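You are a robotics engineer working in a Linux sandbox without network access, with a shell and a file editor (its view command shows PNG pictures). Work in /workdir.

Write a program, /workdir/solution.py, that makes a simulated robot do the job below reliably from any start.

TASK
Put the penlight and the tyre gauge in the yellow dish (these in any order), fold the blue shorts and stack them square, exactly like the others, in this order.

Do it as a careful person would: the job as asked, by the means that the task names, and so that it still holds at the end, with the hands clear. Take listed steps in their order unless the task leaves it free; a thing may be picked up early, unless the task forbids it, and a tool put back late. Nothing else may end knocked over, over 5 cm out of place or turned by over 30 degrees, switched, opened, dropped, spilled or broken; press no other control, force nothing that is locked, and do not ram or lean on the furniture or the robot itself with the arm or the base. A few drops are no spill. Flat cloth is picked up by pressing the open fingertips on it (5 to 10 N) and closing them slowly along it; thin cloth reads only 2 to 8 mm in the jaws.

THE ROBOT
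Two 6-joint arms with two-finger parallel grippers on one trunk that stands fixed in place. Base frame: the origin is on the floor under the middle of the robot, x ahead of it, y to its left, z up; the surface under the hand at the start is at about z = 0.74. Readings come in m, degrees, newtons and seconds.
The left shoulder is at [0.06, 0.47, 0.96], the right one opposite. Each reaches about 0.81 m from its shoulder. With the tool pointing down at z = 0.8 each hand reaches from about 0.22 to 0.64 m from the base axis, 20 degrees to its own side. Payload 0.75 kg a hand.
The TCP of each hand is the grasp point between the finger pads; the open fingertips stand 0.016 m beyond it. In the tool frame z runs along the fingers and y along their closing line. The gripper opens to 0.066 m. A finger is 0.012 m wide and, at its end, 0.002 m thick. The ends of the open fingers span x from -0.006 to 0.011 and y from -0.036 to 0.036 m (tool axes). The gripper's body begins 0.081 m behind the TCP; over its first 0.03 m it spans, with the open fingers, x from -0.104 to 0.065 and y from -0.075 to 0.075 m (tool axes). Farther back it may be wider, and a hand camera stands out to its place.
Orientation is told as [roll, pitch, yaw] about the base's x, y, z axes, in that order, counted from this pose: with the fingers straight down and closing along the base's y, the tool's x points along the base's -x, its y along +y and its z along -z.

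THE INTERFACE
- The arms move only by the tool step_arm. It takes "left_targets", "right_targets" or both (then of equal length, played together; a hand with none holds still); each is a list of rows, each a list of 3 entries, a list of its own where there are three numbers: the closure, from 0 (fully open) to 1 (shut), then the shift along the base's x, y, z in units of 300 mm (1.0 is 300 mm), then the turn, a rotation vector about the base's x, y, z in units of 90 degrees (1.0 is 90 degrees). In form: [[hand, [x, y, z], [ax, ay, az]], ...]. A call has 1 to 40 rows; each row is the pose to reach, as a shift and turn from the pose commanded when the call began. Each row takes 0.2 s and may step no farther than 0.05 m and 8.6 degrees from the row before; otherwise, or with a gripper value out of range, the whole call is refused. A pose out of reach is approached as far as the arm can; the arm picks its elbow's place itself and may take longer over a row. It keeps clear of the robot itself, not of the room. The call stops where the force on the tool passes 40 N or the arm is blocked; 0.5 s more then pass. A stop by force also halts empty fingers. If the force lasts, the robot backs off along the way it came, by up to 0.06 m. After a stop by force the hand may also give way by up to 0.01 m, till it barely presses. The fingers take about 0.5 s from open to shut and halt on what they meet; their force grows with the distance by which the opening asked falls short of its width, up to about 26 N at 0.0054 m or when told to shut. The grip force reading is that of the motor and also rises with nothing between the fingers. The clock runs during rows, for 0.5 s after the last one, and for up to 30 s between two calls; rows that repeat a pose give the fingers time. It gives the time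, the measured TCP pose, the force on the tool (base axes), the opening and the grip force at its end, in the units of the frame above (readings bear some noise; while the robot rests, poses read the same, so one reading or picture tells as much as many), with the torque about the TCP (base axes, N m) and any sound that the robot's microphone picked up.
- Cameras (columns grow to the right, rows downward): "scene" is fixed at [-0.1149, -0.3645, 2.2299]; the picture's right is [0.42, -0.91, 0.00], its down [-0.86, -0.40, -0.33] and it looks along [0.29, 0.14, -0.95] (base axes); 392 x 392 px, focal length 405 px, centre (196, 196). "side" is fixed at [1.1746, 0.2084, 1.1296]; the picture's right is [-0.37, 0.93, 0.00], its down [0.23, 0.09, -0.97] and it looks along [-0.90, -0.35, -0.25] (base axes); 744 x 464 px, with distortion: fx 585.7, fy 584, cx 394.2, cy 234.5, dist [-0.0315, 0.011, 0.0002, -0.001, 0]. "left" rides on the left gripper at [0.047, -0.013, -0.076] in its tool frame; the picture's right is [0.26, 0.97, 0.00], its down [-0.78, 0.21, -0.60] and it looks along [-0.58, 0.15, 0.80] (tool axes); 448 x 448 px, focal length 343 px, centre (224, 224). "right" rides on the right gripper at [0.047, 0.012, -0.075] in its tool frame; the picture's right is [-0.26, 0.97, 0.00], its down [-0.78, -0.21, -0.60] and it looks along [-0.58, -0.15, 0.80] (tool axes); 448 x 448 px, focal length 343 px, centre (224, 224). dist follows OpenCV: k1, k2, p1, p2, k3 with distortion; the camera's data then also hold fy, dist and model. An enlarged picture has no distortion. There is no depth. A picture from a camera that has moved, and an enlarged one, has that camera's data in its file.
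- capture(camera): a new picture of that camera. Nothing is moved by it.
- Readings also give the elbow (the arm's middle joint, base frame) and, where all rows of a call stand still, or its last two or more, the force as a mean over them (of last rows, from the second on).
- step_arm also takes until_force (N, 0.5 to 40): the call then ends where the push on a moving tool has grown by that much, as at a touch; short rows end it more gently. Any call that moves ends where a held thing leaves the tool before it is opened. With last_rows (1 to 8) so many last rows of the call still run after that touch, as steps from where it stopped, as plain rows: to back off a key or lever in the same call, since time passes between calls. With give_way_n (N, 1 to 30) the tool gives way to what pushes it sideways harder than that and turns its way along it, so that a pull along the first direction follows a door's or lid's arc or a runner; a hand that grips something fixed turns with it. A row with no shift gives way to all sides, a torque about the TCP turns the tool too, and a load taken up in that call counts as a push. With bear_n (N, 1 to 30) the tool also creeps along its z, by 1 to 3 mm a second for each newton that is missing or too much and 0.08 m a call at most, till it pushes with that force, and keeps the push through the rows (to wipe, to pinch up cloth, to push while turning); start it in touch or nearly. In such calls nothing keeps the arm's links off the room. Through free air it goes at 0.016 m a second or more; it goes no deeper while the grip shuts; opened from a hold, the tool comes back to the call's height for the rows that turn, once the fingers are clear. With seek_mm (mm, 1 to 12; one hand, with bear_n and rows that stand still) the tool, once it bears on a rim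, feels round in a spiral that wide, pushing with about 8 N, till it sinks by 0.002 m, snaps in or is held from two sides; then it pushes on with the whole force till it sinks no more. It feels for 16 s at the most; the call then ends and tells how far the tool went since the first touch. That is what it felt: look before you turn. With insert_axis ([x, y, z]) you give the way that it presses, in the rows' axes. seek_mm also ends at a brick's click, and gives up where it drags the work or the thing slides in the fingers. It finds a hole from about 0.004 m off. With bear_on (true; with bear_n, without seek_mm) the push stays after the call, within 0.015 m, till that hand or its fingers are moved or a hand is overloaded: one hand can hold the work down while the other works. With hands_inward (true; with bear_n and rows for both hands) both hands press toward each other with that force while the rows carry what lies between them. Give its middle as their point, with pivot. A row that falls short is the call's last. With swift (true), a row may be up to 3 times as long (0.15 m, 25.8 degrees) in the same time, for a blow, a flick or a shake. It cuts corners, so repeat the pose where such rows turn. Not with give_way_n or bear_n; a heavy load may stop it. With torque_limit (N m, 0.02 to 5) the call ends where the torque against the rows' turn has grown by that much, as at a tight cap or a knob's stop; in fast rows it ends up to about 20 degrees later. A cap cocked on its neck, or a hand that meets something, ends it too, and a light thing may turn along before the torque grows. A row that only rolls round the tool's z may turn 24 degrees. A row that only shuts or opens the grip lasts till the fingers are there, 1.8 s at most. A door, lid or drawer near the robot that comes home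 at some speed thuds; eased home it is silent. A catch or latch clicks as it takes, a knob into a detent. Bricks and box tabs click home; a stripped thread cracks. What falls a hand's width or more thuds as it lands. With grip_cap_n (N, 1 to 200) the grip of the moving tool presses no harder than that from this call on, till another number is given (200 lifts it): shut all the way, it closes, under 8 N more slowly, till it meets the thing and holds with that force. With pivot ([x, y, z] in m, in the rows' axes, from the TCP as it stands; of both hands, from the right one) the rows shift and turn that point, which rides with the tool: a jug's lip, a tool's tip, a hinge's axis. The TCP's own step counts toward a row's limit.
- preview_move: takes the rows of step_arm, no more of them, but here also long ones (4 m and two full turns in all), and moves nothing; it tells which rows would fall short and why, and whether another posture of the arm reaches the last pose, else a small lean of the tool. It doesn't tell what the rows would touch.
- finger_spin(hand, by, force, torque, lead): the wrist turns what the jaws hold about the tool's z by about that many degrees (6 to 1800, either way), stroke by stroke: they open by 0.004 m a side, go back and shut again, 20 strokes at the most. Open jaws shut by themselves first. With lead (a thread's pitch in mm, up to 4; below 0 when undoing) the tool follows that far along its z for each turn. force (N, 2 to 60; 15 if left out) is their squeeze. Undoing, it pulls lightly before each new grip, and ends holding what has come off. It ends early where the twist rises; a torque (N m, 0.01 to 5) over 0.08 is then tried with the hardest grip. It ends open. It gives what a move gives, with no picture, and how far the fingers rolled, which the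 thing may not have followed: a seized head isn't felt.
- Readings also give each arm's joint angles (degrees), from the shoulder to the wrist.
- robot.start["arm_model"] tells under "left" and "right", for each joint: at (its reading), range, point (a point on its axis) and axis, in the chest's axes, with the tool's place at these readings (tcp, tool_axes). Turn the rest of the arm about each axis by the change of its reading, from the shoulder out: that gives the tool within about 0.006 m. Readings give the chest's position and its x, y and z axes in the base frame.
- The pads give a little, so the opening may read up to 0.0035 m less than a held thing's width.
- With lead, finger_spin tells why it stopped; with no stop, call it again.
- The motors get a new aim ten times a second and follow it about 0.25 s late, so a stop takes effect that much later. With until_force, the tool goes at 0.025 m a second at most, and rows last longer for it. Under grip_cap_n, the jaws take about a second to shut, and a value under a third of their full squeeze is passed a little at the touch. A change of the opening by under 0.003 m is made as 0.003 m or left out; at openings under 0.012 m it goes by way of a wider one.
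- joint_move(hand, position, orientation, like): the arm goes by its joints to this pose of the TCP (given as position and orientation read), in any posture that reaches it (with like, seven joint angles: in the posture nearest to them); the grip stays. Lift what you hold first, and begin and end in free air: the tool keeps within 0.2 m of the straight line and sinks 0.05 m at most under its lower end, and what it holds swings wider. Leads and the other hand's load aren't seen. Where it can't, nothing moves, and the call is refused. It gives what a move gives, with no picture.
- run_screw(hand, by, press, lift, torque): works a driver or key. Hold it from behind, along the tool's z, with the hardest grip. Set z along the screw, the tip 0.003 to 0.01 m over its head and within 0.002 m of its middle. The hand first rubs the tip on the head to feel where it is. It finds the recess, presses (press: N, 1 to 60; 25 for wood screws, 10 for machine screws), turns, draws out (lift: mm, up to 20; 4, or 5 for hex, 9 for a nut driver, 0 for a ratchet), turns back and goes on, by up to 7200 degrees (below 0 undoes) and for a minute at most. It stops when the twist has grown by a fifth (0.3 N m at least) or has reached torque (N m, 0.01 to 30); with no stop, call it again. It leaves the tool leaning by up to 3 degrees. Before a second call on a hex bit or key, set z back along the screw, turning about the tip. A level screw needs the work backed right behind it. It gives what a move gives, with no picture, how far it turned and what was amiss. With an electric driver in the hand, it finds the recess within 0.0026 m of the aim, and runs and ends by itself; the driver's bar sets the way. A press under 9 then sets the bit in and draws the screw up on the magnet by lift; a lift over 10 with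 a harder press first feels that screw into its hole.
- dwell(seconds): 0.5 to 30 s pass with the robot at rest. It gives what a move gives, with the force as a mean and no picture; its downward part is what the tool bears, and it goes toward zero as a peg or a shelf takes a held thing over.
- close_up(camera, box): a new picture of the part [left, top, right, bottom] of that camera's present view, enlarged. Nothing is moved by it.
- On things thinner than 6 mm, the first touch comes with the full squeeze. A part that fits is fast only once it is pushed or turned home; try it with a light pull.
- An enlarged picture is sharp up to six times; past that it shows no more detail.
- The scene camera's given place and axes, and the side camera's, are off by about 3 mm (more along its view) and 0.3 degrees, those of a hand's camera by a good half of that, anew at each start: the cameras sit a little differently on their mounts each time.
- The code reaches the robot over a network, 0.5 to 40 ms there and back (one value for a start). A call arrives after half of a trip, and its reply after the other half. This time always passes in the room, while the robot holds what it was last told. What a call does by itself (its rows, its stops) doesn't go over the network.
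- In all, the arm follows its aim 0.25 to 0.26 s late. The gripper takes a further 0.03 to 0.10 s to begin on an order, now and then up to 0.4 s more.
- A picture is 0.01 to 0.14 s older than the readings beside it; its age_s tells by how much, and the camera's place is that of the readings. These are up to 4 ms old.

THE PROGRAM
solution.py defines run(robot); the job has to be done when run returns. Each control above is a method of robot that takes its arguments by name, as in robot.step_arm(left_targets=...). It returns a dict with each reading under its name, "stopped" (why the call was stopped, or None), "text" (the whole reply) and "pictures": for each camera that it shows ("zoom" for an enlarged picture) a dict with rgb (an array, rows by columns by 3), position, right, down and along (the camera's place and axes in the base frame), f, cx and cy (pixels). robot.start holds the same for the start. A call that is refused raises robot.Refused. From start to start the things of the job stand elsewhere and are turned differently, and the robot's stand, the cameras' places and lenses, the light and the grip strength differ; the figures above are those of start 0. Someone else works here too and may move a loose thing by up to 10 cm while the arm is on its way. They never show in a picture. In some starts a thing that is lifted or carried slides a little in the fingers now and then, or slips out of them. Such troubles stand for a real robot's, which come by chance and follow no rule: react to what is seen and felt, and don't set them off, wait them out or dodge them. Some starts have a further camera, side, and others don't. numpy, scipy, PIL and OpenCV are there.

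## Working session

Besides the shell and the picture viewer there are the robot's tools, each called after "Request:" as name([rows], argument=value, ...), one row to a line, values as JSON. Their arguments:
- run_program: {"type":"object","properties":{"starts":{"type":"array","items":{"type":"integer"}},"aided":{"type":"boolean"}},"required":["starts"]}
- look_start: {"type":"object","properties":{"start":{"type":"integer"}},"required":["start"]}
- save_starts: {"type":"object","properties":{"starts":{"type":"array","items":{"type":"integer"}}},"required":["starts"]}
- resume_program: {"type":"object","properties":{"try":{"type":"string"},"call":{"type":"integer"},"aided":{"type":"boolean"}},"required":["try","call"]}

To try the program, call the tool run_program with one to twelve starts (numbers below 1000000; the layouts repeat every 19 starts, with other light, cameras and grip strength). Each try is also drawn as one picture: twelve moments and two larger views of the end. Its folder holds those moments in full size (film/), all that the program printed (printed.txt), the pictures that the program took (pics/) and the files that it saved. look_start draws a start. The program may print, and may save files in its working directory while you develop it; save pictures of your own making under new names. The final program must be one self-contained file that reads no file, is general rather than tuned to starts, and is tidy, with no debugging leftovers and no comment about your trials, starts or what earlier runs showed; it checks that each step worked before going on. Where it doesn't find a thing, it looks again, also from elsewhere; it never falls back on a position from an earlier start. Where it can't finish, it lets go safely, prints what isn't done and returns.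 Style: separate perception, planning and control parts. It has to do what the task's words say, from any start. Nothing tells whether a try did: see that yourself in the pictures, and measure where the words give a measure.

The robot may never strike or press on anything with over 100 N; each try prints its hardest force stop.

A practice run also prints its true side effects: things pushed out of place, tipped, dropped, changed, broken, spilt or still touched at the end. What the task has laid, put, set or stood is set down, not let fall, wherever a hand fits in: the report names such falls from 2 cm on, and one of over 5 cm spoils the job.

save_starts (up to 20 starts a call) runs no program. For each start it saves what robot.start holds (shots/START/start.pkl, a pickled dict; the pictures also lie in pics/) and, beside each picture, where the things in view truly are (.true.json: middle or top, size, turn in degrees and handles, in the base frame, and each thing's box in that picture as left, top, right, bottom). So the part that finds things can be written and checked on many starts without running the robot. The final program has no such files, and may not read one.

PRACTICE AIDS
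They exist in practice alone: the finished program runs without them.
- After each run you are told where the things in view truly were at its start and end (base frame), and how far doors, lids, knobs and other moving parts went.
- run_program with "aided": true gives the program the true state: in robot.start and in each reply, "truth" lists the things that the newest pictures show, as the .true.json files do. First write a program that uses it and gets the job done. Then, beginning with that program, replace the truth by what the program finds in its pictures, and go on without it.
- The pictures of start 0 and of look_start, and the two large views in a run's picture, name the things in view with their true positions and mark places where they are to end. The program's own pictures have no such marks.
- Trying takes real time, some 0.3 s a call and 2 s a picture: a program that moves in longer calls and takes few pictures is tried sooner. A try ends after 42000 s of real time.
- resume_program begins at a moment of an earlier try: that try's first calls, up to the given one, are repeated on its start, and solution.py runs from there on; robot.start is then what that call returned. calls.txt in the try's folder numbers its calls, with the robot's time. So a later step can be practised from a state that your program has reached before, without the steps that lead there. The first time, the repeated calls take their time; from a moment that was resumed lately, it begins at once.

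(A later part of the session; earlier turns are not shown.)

```bash
cd /workdir && cat src/c_control.py src/d_things.py
```

```text
# ----------------------------------------------------------------------------
# Control
# ----------------------------------------------------------------------------

ROW_STEP, ROW_TURN = 0.048, 8.0
SHUT = 1.0


def closure_for(opening):
    return float(np.clip(1 - opening / FULL_OPENING, 0, 1))


class Arms:
    """Moves the arms through absolute poses and keeps track of what they were told."""

    def __init__(self, robot):
        self.robot = robot
        self.readings = robot.start if "left_position" in robot.start else robot.dwell(seconds=0.5)
        self.aim = {hand: Goal(self.position(hand), self.axes(hand), closure_for(self.opening(hand))) for hand in HANDS}
        self.parked_error = {}

    def position(self, hand):
        return np.array(self.readings[hand + "_position"])

    def axes(self, hand):
        return Rotation.from_euler("xyz", self.readings[hand + "_orientation"], degrees=True).as_matrix() @ DOWN

    def force(self, hand):
        return np.array(self.readings[hand + "_contact_force"])

    def opening(self, hand):
        return self.readings[hand + "_opening"]

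    def grip_force(self, hand):
        return self.readings[hand + "_grip_force"]

    def error(self, hand):
        return self.position(hand) - self.aim[hand].position

    def move(self, *waypoints, step=ROW_STEP, hold=0, **options):
        """Goes through waypoints, each a Goal per hand. Tells whether the last was reached."""
        hands = [hand for hand in HANDS if any(hand in waypoint for waypoint in waypoints)]
        rows = [{hand: self.aim[hand] for hand in hands}]
        for waypoint in waypoints:
            rows += self._rows_between(rows[-1], waypoint, step)
        rows = rows[1:] + rows[-1:] * hold
        return all(self._play(rows[first:first + 40], options) for first in range(0, len(rows), 40))

    @staticmethod
    def _rows_between(start, waypoint, step):
        end = {hand: Goal(*(old if new is None else new for old, new in zip(goal, waypoint.get(hand, Goal()))))
               for hand, goal in start.items()}
        count = int(np.ceil(max(max(np.linalg.norm(end[hand].position - goal.position) / step,
                                    angle_between(end[hand].axes, goal.axes) / ROW_TURN, 1) for hand, goal in start.items())))
        return [{hand: blend(goal, end[hand], share)._replace(closure=goal.closure + share * (end[hand].closure - goal.closure))
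                 for hand, goal in start.items()} for share in np.arange(1, count + 1) / count]

    def _play(self, rows, options):
        targets = {}
        for hand in rows[0]:
            origin = self.aim[hand]
            targets[hand + "_targets"] = [
                [float(np.clip(row[hand].closure, 0, 1)), ((row[hand].position - origin.position) / 0.3).tolist(),
                 (Rotation.from_matrix(row[hand].axes @ origin.axes.T).as_rotvec() / (np.pi / 2)).tolist()]
                for row in rows]
        self.readings = self.robot.step_arm(**targets, **options)
        reached = not self.readings["stopped"] and "out of reach" not in self.readings["text"]
        for hand, goal in rows[-1].items():
            self.aim[hand] = goal if reached else Goal(self.position(hand), self.axes(hand), goal.closure)
        return reached

    def orient(self, positions, options):
        """Picks orientations for some hands that keep them clear of each other and of a hand that holds still."""
        still = {hand: self.aim[hand] for hand in HANDS if hand not in options}
        return choose_orientations({**positions, **{hand: aim.position for hand, aim in still.items()}},
                                   {**options, **{hand: (aim.axes[None], np.zeros(1)) for hand, aim in still.items()}})

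    def carry(self, *places, **options):
        """Goes through places, each a (position, yaw[, lean]) per hand, leaning the tool as the reach demands."""
        waypoints = []
        for place in places:
            before = waypoints[-1] if waypoints else self.aim
            positions = {hand: np.array(wish[0], float) for hand, wish in place.items()}
            axes = self.orient(positions, {
                hand: carry_options(hand, positions[hand], *wish[1:], before=before[hand]) for hand, wish in place.items()})
            waypoints.append({hand: Goal(positions[hand], axes[hand]) for hand in place})
        return self.move(*waypoints, **options)

    def travel(self, goals):
        """Takes hands to poses by way of free air."""
        if all(distance(self.aim[hand].position, goal.position) < 0.07
               and angle_between(self.aim[hand].axes, goal.axes) < 60 for hand, goal in goals.items()):
            return self.move(goals)
        return self.move(*free_ways(self.aim, goals))

    def shift(self, offsets, closure=None, **options):
        return self.move({hand: Goal(self.aim[hand].position + offset, None, closure)
                          for hand, offset in offsets.items()}, **options)

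    def settle(self, positions, tolerance=0.004):
        """Brings the hands to positions as they are read, against the joints' friction."""
        for _ in range(3):
            offsets = {hand: position - self.position(hand) for hand, position in positions.items()}
            if max(map(np.linalg.norm, offsets.values())) < tolerance or not self.shift(offsets):
                break

    def set_closure(self, hands, *closures, **options):
        return self.move(*({hand: Goal(closure=closure) for hand in hands} for closure in closures), **options)

    def withdraw(self, hands, height=0.07):
        """Draws the hands back along their fingers."""
        return self.shift({hand: -height * self.aim[hand].axes[:, 2] + 0.02 * UP for hand in hands})

    def park(self, hands=HANDS):
        """Swings empty hands out of the scene camera's view of the table."""
        places = {hand: SHOULDER[hand] + (0.05, 0.26 * SIDE[hand], 0.04) for hand in hands}
        goals = {hand: Goal(place, tool_axes(45.0 * SIDE[hand])) for hand, place in places.items()
                 if distance(self.aim[hand].position, place) > 0.06}
        if goals and self.travel(goals):
            for hand in goals:
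                self._allow_for_creep(hand)

    def _allow_for_creep(self, hand):
        """Bearing on something shifts the robot's own aim, which shows as a changed error at the parking place."""
        creep = self.error(hand) - self.parked_error.setdefault(hand, self.error(hand))
        if np.linalg.norm(creep) > 0.01:
            self.aim[hand] = self.aim[hand]._replace(position=self.aim[hand].position + creep)


Pinch = namedtuple("Pinch", "point line opening freedom", defaults=(0.045, 40))


class Hands:
    """Takes hold of things and of cloth, and lets them go."""

    PRESS = 11.0
    GRIP = 28.0

    def __init__(self, arms):
        self.arms = arms

    def hover(self, pinches, later_turn=0.0, height=0.04, setback=0.0):
        """Brings the fingers over the points, closing along the lines."""
        arms = self.arms
        axes = arms.orient({hand: pinch.point + FINGERTIP * UP for hand, pinch in pinches.items()}, {
            hand: pinch_options(hand, pinch.point, pinch.line, pinch.freedom, later_turn) for hand, pinch in pinches.items()})
        goals = {}
        for hand, pinch in pinches.items():
            position = pinch.point + height * UP + axes[hand] @ (setback, 0, -FINGERTIP)
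            goals[hand] = Goal(position, axes[hand], None if pinch.opening is None else closure_for(pinch.opening))
        return arms.travel(goals)

    def fingertips(self, hand):
        return self.arms.position(hand) + FINGERTIP * self.arms.axes(hand)[:, 2]

    def tool_place(self, hand, point):
        """Where the tool stands when its fingertips are at a point."""
        return point - FINGERTIP * self.arms.axes(hand)[:, 2]

    def lower(self, hand, point, clear=0.035):
        """Takes the fingertips to a point from straight above, or until they touch; tells how far above it they end."""
        arms, place = self.arms, self.tool_place(hand, point)
        arms.settle({hand: place + clear * UP}, 0.003)
        arms.shift({hand: place - arms.position(hand) + 0.005 * UP}, step=0.012)
        for _ in range(8):
            offset = place - arms.position(hand)
            if offset[2] > -0.002 or arms.force(hand)[2] > 6 or not arms.shift({hand: np.clip(offset, -0.006, 0.006)}):
                break
        if arms.force(hand)[2] > 6:
            arms.shift({hand: 0.003 * UP})
        return arms.position(hand)[2] - place[2]

    def shut(self, hands):
        if not self.arms.set_closure(hands, SHUT, grip_cap_n=self.GRIP):
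            self.arms.set_closure(hands, SHUT)

    def let_go(self, hand, margin=0.008):
        """Opens just enough to free a thing and rises off it."""
        self.arms.set_closure([hand], closure_for(self.arms.opening(hand) + margin))
        self.arms.withdraw([hand])

    def press(self, points, force=PRESS):
        """Presses the fingertips on the cloth."""
        arms = self.arms
        stiffness = {hand: np.interp(distance(point, SHOULDER[hand]), [0.35, 0.5, 0.7], [1800, 1200, 550])
                     for hand, point in points.items()}
        aim = {hand: self.tool_place(hand, point) - arms.error(hand) * [0.7, 0.7, 0] - force / stiffness[hand] * UP
               for hand, point in points.items()}
        arms.move({hand: Goal(at(aim[hand], arms.aim[hand].position[2])) for hand in aim},
                  {hand: Goal(aim[hand] + 0.018 * UP) for hand in aim}, {hand: Goal(aim[hand]) for hand in aim}, step=0.02)
        for _ in range(5):
            missing = {hand: force - arms.force(hand)[2] for hand in aim if arms.force(hand)[2] < force - 1.5}
            if not missing or not arms.shift({hand: -min((lack + 1) / stiffness[hand], 0.015) * UP for hand, lack in missing.items()}):
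                break

    def pinch(self, points, least=0.001, deeper=None):
        """Gathers cloth under the hovering fingers, and tells whether each hand holds at least this thickness."""
        arms, thin = self.arms, dict(points)
        opened = {hand: Goal(closure=arms.aim[hand].closure) for hand in points}
        for force in (self.PRESS, self.PRESS + 3, self.PRESS + 3)[:3 if deeper else 1]:
            if force > self.PRESS:
                arms.move({hand: opened[hand] for hand in thin}, {
                    hand: Goal(self.tool_place(hand, point) + 0.045 * UP) for hand, point in thin.items()})
                thin = {hand: point + at(deeper[hand], 0) for hand, point in thin.items()}
            self.press(thin, force)
            self.shut(thin)
            self.tighten(thin)
            thin = {hand: point for hand, point in thin.items() if arms.opening(hand) < least}
            if not thin:
                break
        arms.move({hand: Goal(arms.position(hand) + 0.025 * UP) for hand in points}, step=0.02)
        return not thin and all(map(self.holds_cloth, points))

    def approach(self, hand, path, height, way=None):
        """Brings the shut fingers over the start of a path, in a posture that can follow it."""
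        axes = self.arms.orient({hand: path[0] + FINGERTIP * UP}, {hand: path_options(hand, path, way)})[hand]
        self.arms.travel({hand: Goal(path[0] + height * UP - FINGERTIP * axes[:, 2], axes, 0.9)})

    def drag(self, hand, path, force=6.0):
        """Presses the fingers on something flat and takes it along a path."""
        arms = self.arms
        self.approach(hand, path, 0.045)
        self.press({hand: path[0]}, force + 3)
        lead = arms.aim[hand].position - at(self.fingertips(hand) - path[0], 0) - path[0]
        arms.move(*({hand: Goal(point + lead)} for point in path[1:]), step=0.025, bear_n=force)
        arms.shift({hand: at(path[-1] - self.fingertips(hand), 0)}, bear_n=force)
        arms.withdraw([hand], 0.09)

    def push(self, hand, start, end):
        """Moves the fingertips just above the table from one point to another, and tells where they got."""
        arms, way = self.arms, at(unit((end - start)[:2]), 0)
        self.approach(hand, [start, end], 0.08, way[:2])
        self.lower(hand, start, 0.06)
        arms.shift({hand: at(end - self.fingertips(hand) - 0.004 * way, 0)}, step=0.02)
        for _ in range(3):
            offset = end - self.fingertips(hand)
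            if offset @ way < 0.002 or not arms.shift({hand: at(offset, max(offset[2], -0.004))}):
                break
        reached = self.fingertips(hand)
        arms.shift({hand: -0.035 * way + 0.01 * UP})
        arms.withdraw([hand], 0.09)
        return reached

    def holds_cloth(self, hand):
        return 0.001 < self.arms.opening(hand) < 0.025

    def holds_thing(self, hand):
        return 0.012 < self.arms.opening(hand) < 0.036

    def tighten(self, hands):
        weak = [hand for hand in hands if self.holds_cloth(hand) and self.arms.grip_force(hand) < 15]
        if weak:
            self.arms.set_closure(weak, 0.95, SHUT)

    def span(self):
        return float(np.linalg.norm(self.arms.position("left") - self.arms.position("right")))

    def stretch(self, longest, pull=7.5):
        """Moves the hands apart until the cloth is taut, and gives the span."""
        arms = self.arms
        while self.span() < longest:
            apart = unit(arms.position("left") - arms.position("right"))
            if (arms.force("right") - arms.force("left")) @ apart / 2 > pull:
                arms.shift({hand: -0.004 * SIDE[hand] * apart for hand in HANDS})
                break
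            if not arms.shift({hand: 0.012 * SIDE[hand] * apart for hand in HANDS}):
                break
        return self.span()

    def release(self, hands, opening=0.045):
        self.arms.set_closure(hands, closure_for(opening))
        self.arms.withdraw(hands, 0.06)


# ----------------------------------------------------------------------------
# The job: finding things, and the rigid ones
# ----------------------------------------------------------------------------

class Workplace:
    """The robot at the table, and where things were last seen."""

    def __init__(self, robot):
        self.arms = Arms(robot)
        self.hands = Hands(self.arms)
        self.arms.park()
        self.cameras = Cameras(robot, self.arms)
        self.survey = self.cameras.overview()
        self.top, self.warmth = table_patch(self.survey)
        xs, ys = self.survey.points[self.top].T
        near = np.percentile(xs, 0.2) + 0.005
        self.table = Table(near, left=np.percentile(ys, 99.8), right=np.percentile(ys, 0.2), front=max(near + 0.025, 0.26))
        self.last_seen = {}
        self.tray = None
        self.pile = None

    def on_table(self, view):
        return self.survey.sample(self.top, view.behind(self.survey.z))

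    def look_for(self, name):
        """Finds a small thing, first where it was last and then all over the table."""
        patch = largest_patch(self.survey.coloured(LOOKS[name].colour) & self.top)
        hint = self.last_seen.get(name, self.survey.points[patch].mean(axis=0) if patch.any() else None)
        tiles = [(self.table.near + x, self.table.left - y) for x in (0.2, 0.55) for y in (0.3, 0.7, 1.1)]
        looks = [(self.look_from_above, hint, 0.16), (self.look_by_hand, hint, 0.2)] if hint is not None else []
        looks += [(look, tile, 0.3) for look in (self.look_from_above, self.look_by_hand) for tile in tiles]
        for look, centre, half in looks:
            box = look(name, centre, half)
            if box:
                self.last_seen[name] = box.frame.origin
                return box
        raise Setback(f"the {name} is not to be seen")

    def look_from_above(self, name, centre, half):
        self.arms.park()
        view = self.cameras.top_view(centre, half, TABLE + LOOKS[name].height)
        return find_thing(view, name, self.on_table(view))

    def look_by_hand(self, name, centre, half):
        hand = "left" if centre[1] > 0 else "right"
        position = at((np.clip(centre[0], 0.28, 0.42), centre[1]), TABLE + 0.12 + half)
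        self.arms.park([other for other in HANDS if other != hand])
        self.arms.travel({hand: Goal(position, tool_axes(0.0, 18.0, 180.0), 0.0)})
        view = self.cameras.hand_view(hand, centre, half, TABLE + LOOKS[name].height, half / 150)
        return find_thing(view, name, self.on_table(view))

    def look_at_tray(self):
        self.arms.park()
        for _ in range(2):
            view = self.cameras.overview()
            grey = view.grown(self.top & view.seen & (view.warmth() < 0.6 * self.warmth), -0.04)
            grey = largest_patch(grey & (view.points[..., 1] > self.table.left - 0.6))
            if grey.any():
                view = self.cameras.top_view(view.points[grey].mean(axis=0), 0.27, TABLE + TRAY_HEIGHT)
                box = find_tray(view, self.warmth, self.on_table(view), self.tray)
                if box:
                    self.tray = box
                    return box
        raise Setback("the tray is not to be seen")

    def look_at_pile(self, expected=None):
        """Finds the pile: where it is expected, or else as the largest blue patch that is not in the tray."""
        self.arms.park()
        expected = expected or self.pile
        if expected:
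            centre = expected.world(PILE_MIDDLE)
        else:
            view = self.cameras.overview()
            patch = largest_patch(view.coloured("blue") & self.top & ~view.within(self.tray.frame.origin, 0.22))
            if view.area(patch) < 0.02:
                raise Setback("the pile is not to be seen")
            centre = view.points[patch].mean(axis=0)
        view = self.cameras.top_view(centre, 0.27, PILE_TOP)
        mask = largest_patch(view.coloured("blue") & view.grown(self.on_table(view), 0.06) & view.within(centre, 0.26))
        face = view.top_face(mask, PILE_TOP - TABLE - 0.01)
        angle = expected.angle if expected else 0.0
        frame, misfit = fit_garment(view, face, FOLDED, (angle - 20, angle, angle + 20))
        if misfit > 0.02:
            raise Setback("the pile is not to be seen")
        self.pile, self.pile_view, self.pile_mask = frame, view, mask
        return frame

    def cloth_in(self, view):
        """The shorts in a scene view, and the pile's silhouette, against which they do not show."""
        pile = self.pile_view.sample(self.pile_view.grown(self.pile_mask, 0.004), view.behind(self.pile_view.z))
        return largest_patch(view.coloured("blue") & ~pile & self.on_table(view)), pile


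class Tidier:
    """Puts the small things in the dish and shifts the tray."""

    CARRY_HEIGHT = TABLE + 0.045

    def __init__(self, workplace):
        self.workplace = workplace
        self.arms, self.hands, self.cameras = workplace.arms, workplace.hands, workplace.cameras

    def put_in_dish(self, name, other):
        """Works on until the thing is seen in the dish; the left hand passes on what the right cannot reach."""
        for _ in range(8):
            thing, dish, neighbour = map(self.workplace.look_for, (name, "dish", other))
            if lies_in(thing, dish):
                return
            hand = picking_hand(thing)
            if self.pick_up(hand, name, thing.frame):
                relay = relay_place(self.workplace.table, self.workplace.tray, neighbour)
                if hand == "left":
                    self.set_down(hand, relay)
                else:
                    self.lay_in(dish, place_in_dish(dish, neighbour), relay)
            self.workplace.last_seen[name] = self.arms.position(hand)[:2]
        raise Setback(f"the {name} does not get into the dish")

    def pick_up(self, hand, name, frame):
        for _ in range(3):
            self.hands.hover({hand: Pinch(at(frame.origin, TABLE), frame.angle + 90, 0.052, 45)}, height=0.06, setback=0.025)
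            seen = find_thing(self.cameras.hand_view(hand, frame.origin, 0.16, TABLE + LOOKS[name].height), name)
            if seen is None:
                return False
            moved = distance(seen.frame.origin, frame.origin) > 0.022 or abs(wrapped(seen.frame.angle - frame.angle, 180)) > 12
            frame = seen.frame
            if not moved:
                break
        if not moved and self.hands.lower(hand, at(frame.origin, TABLE)) < 0.012:
            self.hands.shut([hand])
            if self.hands.holds_thing(hand):
                self.arms.shift({hand: 0.05 * UP}, step=0.025)
                if self.hands.holds_thing(hand):
                    return True
        self.hands.let_go(hand)
        return False

    def carry(self, hand, frame):
        """Carries the held thing low over the table to a place, and tells whether it is still held."""
        arms = self.arms
        point = at(frame.origin, self.CARRY_HEIGHT)
        axes = arms.orient({hand: point}, {hand:
                                         pinch_options(hand, point, frame.angle + 90, 0, tilt=tilt_of(arms.axes(hand)))})[hand]
        goal = Goal(point - FINGERTIP * axes[:, 2], axes)
        points = way_past(self.workplace.tray, arms.aim[hand].position, goal.position)
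        poses = poses_along(hand, arms.aim[hand], goal, points, goal.position[2] + 0.005)
        if arms.move(*({hand: pose} for pose in poses)) and self.hands.holds_thing(hand):
            return True
        if self.hands.holds_thing(hand):
            self.hands.lower(hand, at(arms.position(hand), TABLE + 0.004))
        self.hands.let_go(hand)
        return False

    def set_down(self, hand, frame):
        if self.carry(hand, frame):
            self.hands.lower(hand, at(frame.origin, TABLE + 0.003))
            self.hands.let_go(hand, 0.025)

    def lay_in(self, dish, offset, relay):
        """Lays the held thing in the dish, or back on the table if the dish has gone."""
        for _ in range(3):
            if not self.carry("right", Frame(dish.frame.world(offset), dish.frame.angle)):
                return
            view = self.cameras.hand_view("right", dish.frame.origin, 0.15, TABLE + LOOKS["dish"].height, 0.0015, True)
            frame = refind_dish(view, dish)
            if frame is None:
                break
            along, across = dish.frame.local(frame.origin)
            if abs(along) < 0.045 and abs(across) < 0.02:
                self.hands.lower("right", at(dish.frame.world(offset + (0, across)), TABLE + 0.009))
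                return self.hands.let_go("right")
            dish = dish._replace(frame=frame)
        self.set_down("right", relay)

    def slide_tray(self, goal):
        """Slides the tray to a place by its left wall."""
        for _ in range(3):
            tray = self.workplace.look_at_tray()
            if distance(tray.frame.origin, goal) < 0.025:
                return
            wall = at(tray.frame.world((0, tray.width / 2)), TABLE + TRAY_HEIGHT - 0.018)
            line = tray.frame.angle + 90
            if max(goal[0], tray.frame.origin[0]) > 0.67:
                wall, line = at(tray.frame.world((-tray.length / 2, 0)), wall[2]), tray.frame.angle
            self.hands.hover({"left": Pinch(wall, line, 0.036, 0)}, height=0.06)
            if self.hands.lower("left", wall) < 0.01:
                self.hands.shut(["left"])
                if self.arms.opening("left") > 0.0008:
                    self.arms.shift({"left": at(goal - tray.frame.origin, 0.003)}, step=0.025)
            self.hands.let_go("left", 0.025)
        raise Setback("the tray does not slide to its place")

    def slide_pile(self, goal, tolerance):
        """Drags the pile to a place with a fingertip."""
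        dish = self.workplace.look_for("dish")
        for _ in range(6):
            if pile_offset(self.workplace.pile, goal) < tolerance:
                return
            self.hands.drag("right", [at(point, PILE_TOP) for point in plan_drag(self.workplace.pile, goal, dish)])
            self.workplace.look_at_pile(goal)
        raise Setback("the pile does not slide to its place")

    def push_stack(self, goal):
        """Pushes the pile by its sides, which leaves what lies on top alone, and learns where they touch the fingers."""
        workplace, dish, play = self.workplace, self.workplace.look_for("dish"), {}
        for _ in range(16):
            push = plan_push(workplace.pile, goal, dish)
            if push is None or pile_offset(workplace.pile, goal) < 0.01:
                break
            end = push.start + (push.length + play.get(push.side, -0.008)) * push.way
            reached = self.hands.push(push.hand, at(push.start - PUSH_RUN_UP * push.way, PUSH_HEIGHT), at(end, PUSH_HEIGHT))
            pile = workplace.look_at_pile(Frame(workplace.pile.origin + push.length * push.way, workplace.pile.angle))
            moved = (pile.world(push.hold) - push.start) @ push.way
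            play[push.side] = np.clip((reached[:2] - push.start) @ push.way - moved, -0.02, 0.02)
        if pile_offset(workplace.pile, goal) > 0.04:
            raise Setback("the pile does not get back to its place")
```

```bash
cd /workdir && cat src/d_tshorts.py dev/dbg.py dev/ids.py dev/wrap.py dev/ft16.py dev/fake.py dev/stages.py dev/lib.py dev/ed.py
```

```text
# ----------------------------------------------------------------------------
# The job: the shorts
# ----------------------------------------------------------------------------

class Folder:
    """Shakes the shorts out, folds them twice and stacks them."""

    def __init__(self, workplace, line):
        self.workplace = workplace
        self.arms, self.hands, self.cameras = workplace.arms, workplace.hands, workplace.cameras
        self.front = workplace.table.front
        self.line = line

    # Shaking out

    def pinch_tip(self, hand, tip, z, inset, line, freedom):
        """Pinches a corner of the cloth, placed more exactly by the hand's own camera."""
        self.hands.hover({hand: Pinch(at(tip.point + inset * tip.inward, z), line, 0.045, freedom)}, height=0.05)
        seen = tip_near(self.cameras.hand_view(hand, tip.point, 0.07, z + 0.005), tip.point)
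        if seen and self.hands.pinch({hand: at(seen.point + inset * tip.inward, z)}):
            return True
        self.hands.release([hand])
        return False

    def take_corner_from_tray(self):
        for _ in range(4):
            tray = self.workplace.look_at_tray()
            view = self.cameras.top_view(tray.frame.origin, 0.2, TABLE + 0.012, 0.0012)
            cloth = largest_patch(view.coloured("blue"))
            tips = cloth_tips(view, cloth, view.seen, 0.014)
            if tips:
                tip = max(tips, key=lambda tip: tray.frame.local(tip.point) @ (-0.35, 1))
                tip = tip._replace(inward=unit(view.points[cloth].mean(axis=0) - tip.point))
                if self.pinch_tip("left", tip, TABLE + 0.007, 0.026, tray.frame.angle + 90, 10):
                    return
        raise Setback("the shorts do not come out of the tray")

    def trail_from_corner(self, twist):
        """Lets the shorts hang from the left hand and draws them sideways onto the table."""
        x = max(0.34, self.workplace.table.near + 0.05)
        start = SHOULDER["left"][1] - np.sqrt(0.63 ** 2 - (x - SHOULDER["left"][0]) ** 2)
        end = leftmost_reach(x + 0.13, 0.685) + 0.08

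        def place(position, lean):
            return {"left": (position, bearing("left", position) + twist, (lean, bearing("left", position)))}

        self.arms.carry(place((x, start, TABLE + 0.63), 85), hold=3)
        self.arms.carry(place((x, start + 0.02, TABLE + 0.53), 60), place((x + 0.01, end, TABLE + 0.285), 0))

    def second_corner(self):
        """The waistband's other end, where it lies free beyond the trailing cloth, or None."""
        hand = self.arms.position("left")
        view = self.cameras.top_view(hand[:2] + (0.08, -0.08), 0.18, TABLE + 0.01, 0.0015)
        tips = [tip for tip in cloth_tips(view, view.coloured("blue"), view.warmth() > 0.4 * self.workplace.warmth)
                if 0.285 < np.linalg.norm(at(tip.point, view.z) - hand) < 0.345 and tip.point[0] > hand[0] + 0.04
                and distance(tip.point, SHOULDER["right"]) < 0.73]
        return max(tips, key=lambda tip: tip.sharpness, default=None)

    def spread_waistband(self):
        """From a hold on one end of the waistband to a taut hold on both."""
        arms, hands = self.arms, self.hands
        arms.carry({"left": (at(arms.position("left"), TABLE + 0.36), yaw_of(arms.aim["left"].axes))})
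        hands.tighten(["left"])
        arms.carry({"left": ((0.5, 0.25, TABLE + 0.65), -25, (60, -25))})
        for twist in (15, 60, -40, -100, 15, 160, 35, -20):
            if not hands.holds_cloth("left"):
                break
            self.trail_from_corner(twist)
            tip = self.second_corner()
            if tip and self.pinch_tip("right", tip, TABLE + 0.004, 0.017, heading(tip.inward) - 35, 40):
                if self.hang_by_waist():
                    return
                arms.set_closure(["right"], closure_for(0.045))
            arms.park(["right"])
        raise Setback("the waistband is not found")

    def hang_by_waist(self):
        """Lifts both pinches, and tells whether they are a waistband's width apart."""
        self.arms.carry({hand: ((0.46, 0.14 * SIDE[hand], TABLE + 0.56), -20 * SIDE[hand]) for hand in HANDS})
        span = self.hands.stretch(0.38)
        return 0.29 < span < 0.37 and all(map(self.hands.holds_cloth, HANDS))

    def lay_flat(self):
        """Draws the shorts out on the table, legs first and waist farthest."""
        frame, half = Frame(np.array([0.0, self.line]), 0.0), self.hands.span() / 2
        stations = outward_lay(max(self.workplace.table.near + 0.025, 0.24), room_ahead(frame, half, FAR_REACH + 0.01))
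        self.lay(two_handed(frame, half, stations, {"left": -20, "right": 20}))

    def lay(self, places):
        """Takes what hangs from both hands to a first place, lets it settle and lays it through the others."""
        for _ in range(3):
            laid = self.arms.carry(places[0], hold=4) and self.arms.carry(*places[1:], step=0.035)
            if not all(map(self.hands.holds_cloth, HANDS)):
                raise Setback("the shorts slip out of the fingers")
            if laid:
                return
        raise Setback("the arms do not get through the laying")

    # Folding lengthwise

    def hems_from_above(self):
        view = self.cameras.top_view((self.front + 0.2, self.line), 0.33, TABLE + 0.005)
        return inner_hem_corners(view, self.workplace.cloth_in(view)[0], Frame(np.array([self.front + 0.05, self.line]), 180.0))

    def take_hems(self, corners):
        """Pinches the inner corners of both legs together, first closing the gap between them."""
        arms, hands = self.arms, self.hands
        for _ in range(5):
            middle = corners.mean(axis=0)
            skew = np.clip(np.degrees(np.arctan2(corners[0, 0] - corners[1, 0], 0.06)), -30, 30)
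            hands.hover({"right": Pinch(at(middle + (0.018, 0), TABLE + 0.004), 90 + skew, FULL_OPENING, 10)}, 90, height=0.06)
            view = self.cameras.hand_view("right", middle, 0.1, TABLE + 0.005)
            seen = inner_hem_corners(view, view.coloured("blue"), Frame(middle, 180.0))
            corners = corners if seen is None else seen
            if distance(corners.mean(axis=0), middle) > 0.025:
                continue
            gap = corners[1, 1] - corners[0, 1]
            point = at(corners.mean(axis=0) + (0.018, 0), TABLE + 0.004)
            if gap > 0.022:
                hands.press({"right": point})
                arms.set_closure(["right"], closure_for(max(FULL_OPENING + 0.008 - gap, 0.025)))
                arms.settle({"right": hands.tool_place("right", point) + 0.04 * UP}, 0.02)
                corners = corners.mean(axis=0) + [(0, -0.004), (0, 0.004)]
            elif hands.pinch({"right": point}):
                return True
            else:
                hands.release(["right"])
        return False

    def draw_waist_near(self):
        """Raises the hems until the waistband's middle has come within the left hand's reach."""
        yaw = yaw_of(self.arms.aim["right"].axes)
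        for height in (0.15, 0.19, 0.23, 0.27):
            self.arms.carry({"right": ((0.24, self.line + 0.03, TABLE + height), yaw)}, step=0.03)
            view = self.cameras.top_view((0.5, self.line), 0.3, TABLE + 0.005)
            waist = far_edge(view, self.workplace.cloth_in(view)[0])
            if distance(waist.origin, SHOULDER["left"]) < FAR_REACH - 0.01:
                break
        return waist

    def take_waist_middle(self, waist):
        point = at(waist.world((-0.03, 0)), TABLE + 0.004)
        self.hands.hover({"left": Pinch(point, waist.angle + 90, 0.045, 20)}, 90, height=0.06)
        return self.hands.pinch({"left": point}, 0.0038, {"left": -0.01 * direction(waist.angle)})

    def take_centre_line(self):
        """From a hold on the waistband's ends to a hold on its middle and on the legs' inner corners."""
        self.lay_flat()
        self.hems_from_above()
        self.hands.release(HANDS)
        self.arms.park()
        corners = self.hems_from_above()
        if corners is None or not self.take_hems(corners) or not self.take_waist_middle(self.draw_waist_near()):
            raise Setback("the shorts do not lie flat")

    def halve(self):
        """Lifts the shorts by their centre line and lays them down doubled, across the table."""
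        arms, hands = self.arms, self.hands
        yaws = {hand: wrapped(yaw_of(arms.aim[hand].axes) + 90) for hand in HANDS}
        lay = Frame(np.array([max(self.workplace.table.near + 0.03, 0.275), 0.0]), 0.0)
        arms.carry(*(two_handed(Frame(np.array([x, self.line]), angle), half, [(0, height)], yaws)[0]
                     for x, angle, half, height in ((0.41, -70, 0.16, 0.27), (0.44, -35, 0.18, 0.33), (0.5, 0, 0.19, 0.37))))
        half = hands.stretch(0.45) / 2
        self.lay_inwards(lay, half, yaws, 0.285)
        hands.release(HANDS)
        arms.park()
        return lay.world((0.12, 0))

    def lay_inwards(self, frame, half, yaws, drop, ground=TABLE, run_up=0.17):
        """Lays what hangs from both hands so that it reaches ahead of a frame."""
        self.lay(two_handed(frame, half, inward_lay(drop, min(drop + run_up, room_ahead(frame, half, 0.745))), yaws, ground))

    # Folding across

    def look_at(self, outline, centre, angle):
        view = self.cameras.top_view(centre, 0.33, TABLE + 0.01)
        cloth, pile = self.workplace.cloth_in(view)
        frame, misfit = fit_garment(view, cloth, outline, (angle,), pile)
        return view, cloth, frame, misfit

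    def fold_across(self, centre):
        """Lifts the halved shorts by both ends of the cross fold, lays them down and slides them aside."""
        arms, hands = self.arms, self.hands
        view, cloth, strip, misfit = self.look_at(HALVED, centre, -90)
        if misfit > 0.014:
            raise Setback("the shorts are not halved neatly")
        across = left_of(direction(strip.angle))
        waist = 0.1 - run_end(view, cloth, strip.world((0.1, 0.1)), -direction(strip.angle), 0.15)
        inside = strip.world((waist + FOLDED[1, 0] - 0.004, 0.13))
        points = {hand: inside - SIDE[hand] * across * (run_end(view, cloth, inside, -SIDE[hand] * across, 0.18) - 0.024)
                  for hand in HANDS}
        hands.hover({hand: Pinch(at(points[hand], TABLE + 0.007), strip.angle, 0.056, 60) for hand in HANDS}, -90, height=0.05)
        if not hands.pinch({hand: at(points[hand], TABLE + 0.007) for hand in HANDS}, 0.0042,
                           {hand: 0.012 * SIDE[hand] * across for hand in HANDS}):
            raise Setback("the cross fold is not caught")
        yaws = {hand: yaw_of(arms.aim[hand].axes) - strip.angle - 180 for hand in HANDS}
        half = hands.span() / 2
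        middle = (points["left"] + points["right"]) / 2
        arms.carry(*(two_handed(Frame(middle + (ahead, 0), angle), half, [(0, height)], yaws)[0]
                     for ahead, angle, height in ((0, 90, 0.2), (0.015, 75, 0.31), (0.045, 45, 0.33), (0.09, 0, 0.34))))
        half = hands.stretch(0.28) / 2
        self.lay_inwards(Frame(np.array([self.front + 0.04, 0.02]), 0.0), half, yaws, 0.265)
        aside = Frame(np.array([self.front + 0.02, 0.235]), 5.0)
        arms.carry(*two_handed(aside, half, [(0, 0.03)], yaws), step=0.03)
        hands.release(HANDS)
        arms.park()
        return aside

    # Stacking

    def stack(self, aside):
        arms, hands, pile = self.arms, self.hands, self.workplace.pile
        view, cloth, pack, misfit = self.look_at(FOLDED, aside.world((0.1, 0)), aside.angle)
        ahead = direction(pack.angle)
        points = {}
        for hand, side in (("left", -0.025), ("right", -0.24)):
            inside = pack.world((0.06, side))
            points[hand] = inside - ahead * (run_end(view, cloth, inside, -ahead, 0.12) - 0.016)
        hands.hover({hand: Pinch(at(points[hand], TABLE + 0.008), pack.angle, 0.056, 35) for hand in HANDS}, height=0.05)
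        if not hands.pinch({hand: at(points[hand], TABLE + 0.008) for hand in HANDS}, 0.0045, {hand: 0.004 * ahead for hand in HANDS}):
            raise Setback("the pack is not caught")
        yaws = {hand: yaw_of(arms.aim[hand].axes) - pack.angle for hand in HANDS}
        half = distance(*points.values()) / 2
        held = Frame((points["left"] + points["right"]) / 2, pack.angle)
        arms.carry(*two_handed(held, half, [(0.02, 0.1), (0.05, 0.25), (0.05, 0.34)], yaws))
        lay = Frame(pile.world((0.026, pack.local(held.origin)[1])), pile.angle)
        arms.carry(*two_handed(lay, half, [(0.2, 0.37)], yaws))
        half = hands.stretch(0.28) / 2
        self.lay_inwards(lay, half, yaws, 0.265, PILE_TOP, 0.11)
        arms.settle({hand: place[0] for hand, place in two_handed(lay, half, [(0, 0.03)], yaws, PILE_TOP)[0].items()}, 0.006)
        self.cameras.top_view(pile.world(PILE_MIDDLE), 0.27, PILE_TOP)
        hands.release(HANDS)
        arms.park()
        self.cameras.top_view(pile.world(PILE_MIDDLE), 0.27, PILE_TOP)

import time,pickle
np.set_printoptions(precision=3,suppress=True,linewidth=200)
LOG=open('log.txt','w',buffering=1); T0=time.time()
def log(*a): print(*a,file=LOG)
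class Spy:
    "robot wrapper that keeps the truth"
    def __init__(s,r): s._r=r; s.start=r.start; s.Refused=r.Refused; s.truth={}; s.keep(r.start); s.n=0; s.last=None
    def keep(s,r):
        for t in sorted(r.get('truth') or [],key=lambda t:t.get('centre',[0,0,0])[2]): s.truth[t['name']]=t
    def __getattr__(s,n):
        def f(**k):
            r=getattr(s._r,n)(**k); s.n+=1
            if n in('capture','close_up'):
                s.keep(r); t=next((t for t in r.get('truth') or [] if t['name']=='blue shorts'),None)
                log(f'#{s.n} {n} {k.get("camera")}',*(('cloth',np.array(t['own_corners']).round(3).tolist(),'neck',t['neck'],'open',t['lies_open'],'top',t['top_z']) if t and k.get('camera') in('scene',) and t['own_corners']!=s.last else ())); s.last=t['own_corners'] if t and k.get('camera')=='scene' else s.last
            return r
        return f
    def cloth(s):
        t=s.truth['blue shorts']; return (*np.array(t['own_corners']),np.array(t['neck']))
_play=Arms._play
def play(s,rows,options):
    import sys
    ok=_play(s,rows,options); f=sys._getframe(1); names=[]
    while f and len(names)<2:
        if f.f_code.co_name not in('<genexpr>','move','shift','carry','set_closure','play','travel','settle'): names.append(f.f_code.co_name)
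        f=f.f_back
    o=f"#{s.robot.n} [{s.readings['clock']:.1f} rt{time.time()-T0:.0f}] {'<'.join(names)}"
    for h in rows[0]: o+=f" | {h[0]} {s.position(h)} e{np.round((s.position(h)-rows[-1][h].position)*1000).astype(int)} F{np.round(s.force(h)).astype(int)} o{s.opening(h)} g{s.grip_force(h):.0f} y{yaw_of(s.axes(h)):.0f} t{np.degrees(np.arccos(min(1,-s.axes(h)[2,2]))):.0f}"
    log(o)
    for l in s.readings['text'].split('\n'):
        if not l.startswith(('clock','left_','right_','chest','left joints','right joints','stops so far')): log('    >>',l.replace('out of reach, approached as far as the arm can','OOR')[:130])
    return ok
Arms._play=play
def cover(p,P,r=0.04):
    v=TopView(p,P,r,P[2]); return v.coloured('blue')[np.linalg.norm(v.points-P[:2],axis=-1)<r].mean()

def _show(v):
    if isinstance(v,Box): return f'Box({_show(v.frame)} {v.length:.3f}x{v.width:.3f})'
    if isinstance(v,Frame): return f'F({np.asarray(v.origin)} {v.angle:.1f})'
    if isinstance(v,tuple): return '('+', '.join(map(_show,v))+')'
    if isinstance(v,float): return f'{v:.3f}'
    if isinstance(v,np.ndarray) and v.size>12: return 'arr'
    if isinstance(v,np.ndarray): return str(v.round(3).tolist())
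    return str(v)
def spy_on(*names):
    for n in names:
        def w(*a,_f=globals()[n],_n=n,**k):
            v=_f(*a,**k); log('   =',_n,*[x for x in a if isinstance(x,str)],_show(v)); return v
        globals()[n]=w
spy_on('find_thing','refind_dish','find_tray')
IDS={405.3: 0, 307.9: 1, 344.2: 2, 273.0: 3, 291.2: 4, 346.9: 5, 303.9: 6, 283.8: 7, 267.1: 8, 300.0: 9, 302.7: 10, 312.3: 11, 274.3: 12, 330.0: 13, 273.8: 14, 272.1: 15, 279.9: 16, 412.6: 17, 278.9: 18}

def run(robot):
    import traceback
    try: main(Spy(robot))
    except Exception as e:
        log(traceback.format_exc()); print('ERR',repr(e)[:100])
exec(open('/workdir/dev/fake.py').read())
import pickle; PILES=pickle.load(open('/workdir/dev/piles.pkl','rb'))
TR={2:(.665,.421,-2),4:(.6,.48,8),8:(.64,.48,0),13:(.645,.47,-6)}
for i in (map(int,sys.argv[1:]) if sys.argv[1:] else range(19)):
    f=Fake(i); r=Spy(f); log('=====',i); T=truth(i); w=Workplace(r); dish=Box(Frame(np.array(T['yellow dish inside']['top'][:2]),90.),.15,.104)
    t=T.get('grey laundry tray'); t=(*t['centre'][:2],t['yaw']) if t else TR[i]; tray=Box(Frame(np.array(t[:2]),t[2]),.3,.23); g=tray_aside(w.table,tray)
    w.tray=tray; w.pile=Frame(*PILES[i]); a=w.arms; Td=Tidier(w); w.look_for=lambda n:dish; w.cloth_in=lambda v:(None,None)
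    seq=iter([tray,tray._replace(frame=Frame(g,t[2]))]); w.look_at_tray=lambda:next(seq); tray=tray._replace(frame=Frame(g,t[2]))
    def lp(goal): a.park(); w.pile=goal
    w.look_at_pile=lp; tip_near=lambda v,p:Tip(p,None,1); line=float(np.clip(dish.frame.origin[1]+0.40,-0.03,0.05)); pa=pile_aside(w.table,w.pile,dish,line)
    try:
        Td.slide_tray(g); Td.slide_pile(pa,0.03); F=Folder(w,line)
        F.pinch_tip('left',Tip(tray.frame.world((-0.05,0.105)),np.array([0,-1.]),1),0.747,0.026,t[2]+90,10)
        F.second_corner=lambda:Tip(a.position('left')[:2]+(0.115,-0.075),direction(160),1); w.hands.stretch=lambda l:{0.38:0.335,0.45:0.41,0.28:0.235}[l]
        F.spread_waistband(); w.hands.span=lambda:0.33
        F.hems_from_above=lambda:np.array([(F.front+.015,line-.015),(F.front+.015,line+.015)]); inner_hem_corners=lambda v,c,g:None; run_end=lambda v,m,s,way,l:{0.08:0.046,0.15:0.1,0.18:0.137,0.12:0.06}[l]
        far_edge=lambda v,c:Frame(np.array([0.56,line]),0.)
        F.take_centre_line(); c=F.halve(); F.look_at=lambda o,c,an:(None,None,Frame(c+(-0.135,0.22),-90.) if an==-90 else Frame(Frame(c,an).world((-0.12,0.135)),an),0)
        x=F.fold_across(c); Td.slide_pile(Frame(np.array([w.table.front,0.03]),10.0),0.02); F.stack(x); e=''
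    except Exception as ex: import traceback; e=repr(ex)+str([l.name for l in traceback.extract_tb(ex.__traceback__)][1:4])
    print(i,round(f.t),np.array(w.table).round(2),(g-t[:2]).round(2),g.round(2),round(line,2),(pa.origin-PILES[i][0]).round(2),e)
# kinematic stand-in for the robot: checks that solution.py's rows are legal and reachable
import sys,copy,json,os
sys.path.insert(0,'/workdir/dev'); from util import load,truth,pic
os.makedirs('/tmp/fk',exist_ok=True); os.chdir('/tmp/fk')
exec(open('/workdir/solution.py').read())
class Fake:
    class Refused(Exception): pass
    def __init__(s,i):
        s.start=load(i); s.T=list({**truth(i,'side'),**truth(i)}.values()); s.start['truth']=s.T; s.r=dict(s.start); s.t=0
        s.c={h:(np.array(s.r[h+'_position']),Rotation.from_euler('xyz',s.r[h+'_orientation'],degrees=True).as_matrix()@DOWN) for h in HANDS}
    def step_arm(s,**k):
        c0=dict(s.c); n=len(k.get('left_targets') or k['right_targets']); assert n<=40; worst={}
        for i in range(n):
            for h in HANDS:
                if h+'_targets' not in k: continue
                g,d,w=k[h+'_targets'][i]; p=c0[h][0]+0.3*np.array(d); R=Rotation.from_rotvec(np.array(w)*np.pi/2).as_matrix()@c0[h][1]
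                assert np.linalg.norm(p-s.c[h][0])<0.0501 and angle_between(R,s.c[h][1])<8.6
                s.c[h]=(p,R); worst[h]=min(worst.get(h,99),float(posture(h,p,R).slack))
                s.r[h+'_opening']=max(0.003,0.066*(1-g)); s.r[h+'_grip_force']=25.; s.r[h+'_position']=p; s.r[h+'_orientation']=Rotation.from_matrix(R@DOWN).as_euler('xyz',degrees=True); s.r[h+'_contact_force']=[0,-10*SIDE[h],12]
            worst['gap']=min(worst.get('gap',99),1000*float(clearance(s.c['left'][0],s.c['left'][1][None],s.c['right'][0],s.c['right'][1][None])[0,0]))
        s.t+=0.2*n+0.5; bad={a:round(b) for a,b in worst.items() if b<0}
        return {**s.r,'clock':s.t,'stopped':None,'text':f'BAD {bad}' if bad else 'clock'}
    def capture(s,camera): return {'pictures':s.start['pictures'],'truth':s.T}
    def close_up(s,**k): return {'pictures':{'zoom':s.start['pictures']['scene']},'truth':s.T}
    def put(s,A,B,C,D,N):
        t=next(t for t in s.T if t['name']=='blue shorts'); t['own_corners']=[list(x) for x in (A,B,C,D)]; t['neck']=list(N)
    def parked(s):
        for h in HANDS: s.c[h]=(np.array([0.24,0.45*SIDE[h],1.0]),tool_axes(0.)); s.r[h+'_position']=s.c[h][0]; s.r[h+'_orientation']=[0,0,0]; s.start[h+'_position']=s.c[h][0]
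        return s
# stages.py RUN size stage... : top views of the scene zooms that belong to given stages, one row per start
exec(open('/workdir/dev/lib.py').read())
def pics_of(d):
    "(call number, camera, file) for each picture that the program took"
    L=open(d+'/log.txt').read().split('\n'); fs=[f for f in sorted(glob.glob(d+'/pics/*.png')) if not os.path.basename(f).startswith('000')]
    out=[]; stage='start'; last=''
    for i,l in enumerate(L):
        if l.startswith('STAGE'): stage=l.split()[1]
        m=re.match(r'#(\d+) (capture|close_up) (\w+)',l)
        if m: out.append(dict(n=int(m[1]),cam='zoom' if m[2]=='close_up' else m[3],stage=stage,file=fs[len(out)],after=last,next=L[i+1],line=l))
        m=re.match(r'#\d+ \[[^\]]*\] (\S+)',l)
        if m: last=m[1]
    return out
def runs(r): return [d for x in r.split(',') for d in sorted(glob.glob(f'/workdir/runs/{x}' if 'start' in x else f'/workdir/runs/{x}*'))]
def zoom_view(p,half=None,z=TABLE+0.005,cell=0.002):
    c=p['position']+(lambda d:d*(z-p['position'][2])/d[2])(p['along']+(p['rgb'].shape[1]/2-p['cx'])/p['f']*p['right']+(p['rgb'].shape[0]/2-p['cy'])/p['f']*p['down'])
    return TopView(p,c[:2],half or 0.33,z,cell)
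if __name__=='__main__':
    S=int(sys.argv[2]); ncol=int(sys.argv[3]); ims=[]
    for d in runs(sys.argv[1]):
        P=pics_of(d); row=[]
        for spec in sys.argv[4:]:
            st,cam,k=spec.split(':'); sel=[q for q in P if q['stage']==st and q['cam']==cam]
            try: q=sel[int(k)]
            except IndexError: row.append(np.zeros((S,S,3),np.uint8)); continue
            p=pic(q['file']); t=f"{d.split('start')[1]} {st} #{q['n']}"
            if cam=='zoom': row.append(show(zoom_view(p),txt=t,size=S))
            else:
                i=cv2.resize(p['rgb'],(S,S),interpolation=cv2.INTER_AREA); i=np.clip(i*(245/max(np.percentile(i,98),120)),0,255).astype(np.uint8); cv2.putText(i,t,(2,12),0,0.42,(255,0,0),1); row.append(i)
        if any(r.any() for r in row): ims+=row
    save(grid(ims,ncol),'a')
import sys,glob,os,json,re; sys.path.insert(0,'/workdir/dev')
from util import load,truth,grid,save,pic
for _f in ['a_geometry','a_plans']+sorted(os.path.basename(x)[:-3] for x in glob.glob('/workdir/src/b_*.py')): exec(open(f'/workdir/src/{_f}.py').read())
np.set_printoptions(precision=3,suppress=True,linewidth=200)
def show(v,mask=None,pts=(),lines=(),txt='',size=None):
    "top view drawn with +x up, +y left"
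    im=np.clip(v.rgb*(240/max(np.percentile(v.rgb,98),100)),0,255).astype(np.uint8)*v.seen[...,None].astype(np.uint8)
    if mask is not None: im[mask^ndimage.binary_erosion(mask)]=(255,255,0)
    im=np.ascontiguousarray(im.transpose(1,0,2)[::-1,::-1]); n=len(im); k=(size or n)/n
    if size: im=cv2.resize(im,(size,size),interpolation=cv2.INTER_AREA if k<1 else cv2.INTER_LINEAR)
    px=lambda p:tuple(int(round(k*(n-0.5-c))) for c in v.pixels(p)[::-1])
    C=[(255,0,0),(0,255,0),(255,0,255),(0,255,255),(255,128,0),(255,255,255)]
    for j,p in enumerate(pts):
        if p is not None:
            for q in np.atleast_2d(p): cv2.circle(im,px(q),3,C[j%6],1)
    for j,l in enumerate(lines): cv2.polylines(im,[np.array([px(p) for p in l])],True,C[j%6],1)
    cv2.putText(im,txt,(2,12),0,0.42,(255,0,0),1); return im
def sub(path,a,b,cnt=1):
    path='/workdir/src/'+path; s=open(path).read(); assert a in s,(path,a[:60]); open(path,'w').write(s.replace(a,b) if cnt==0 else s.replace(a,b,cnt))
def between(path,a,b,new):
    path='/workdir/src/'+path; s=open(path).read(); i=s.index(a); j=s.index(b,i+1) if b else len(s); open(path,'w').write(s[:i]+new+s[j:])
```

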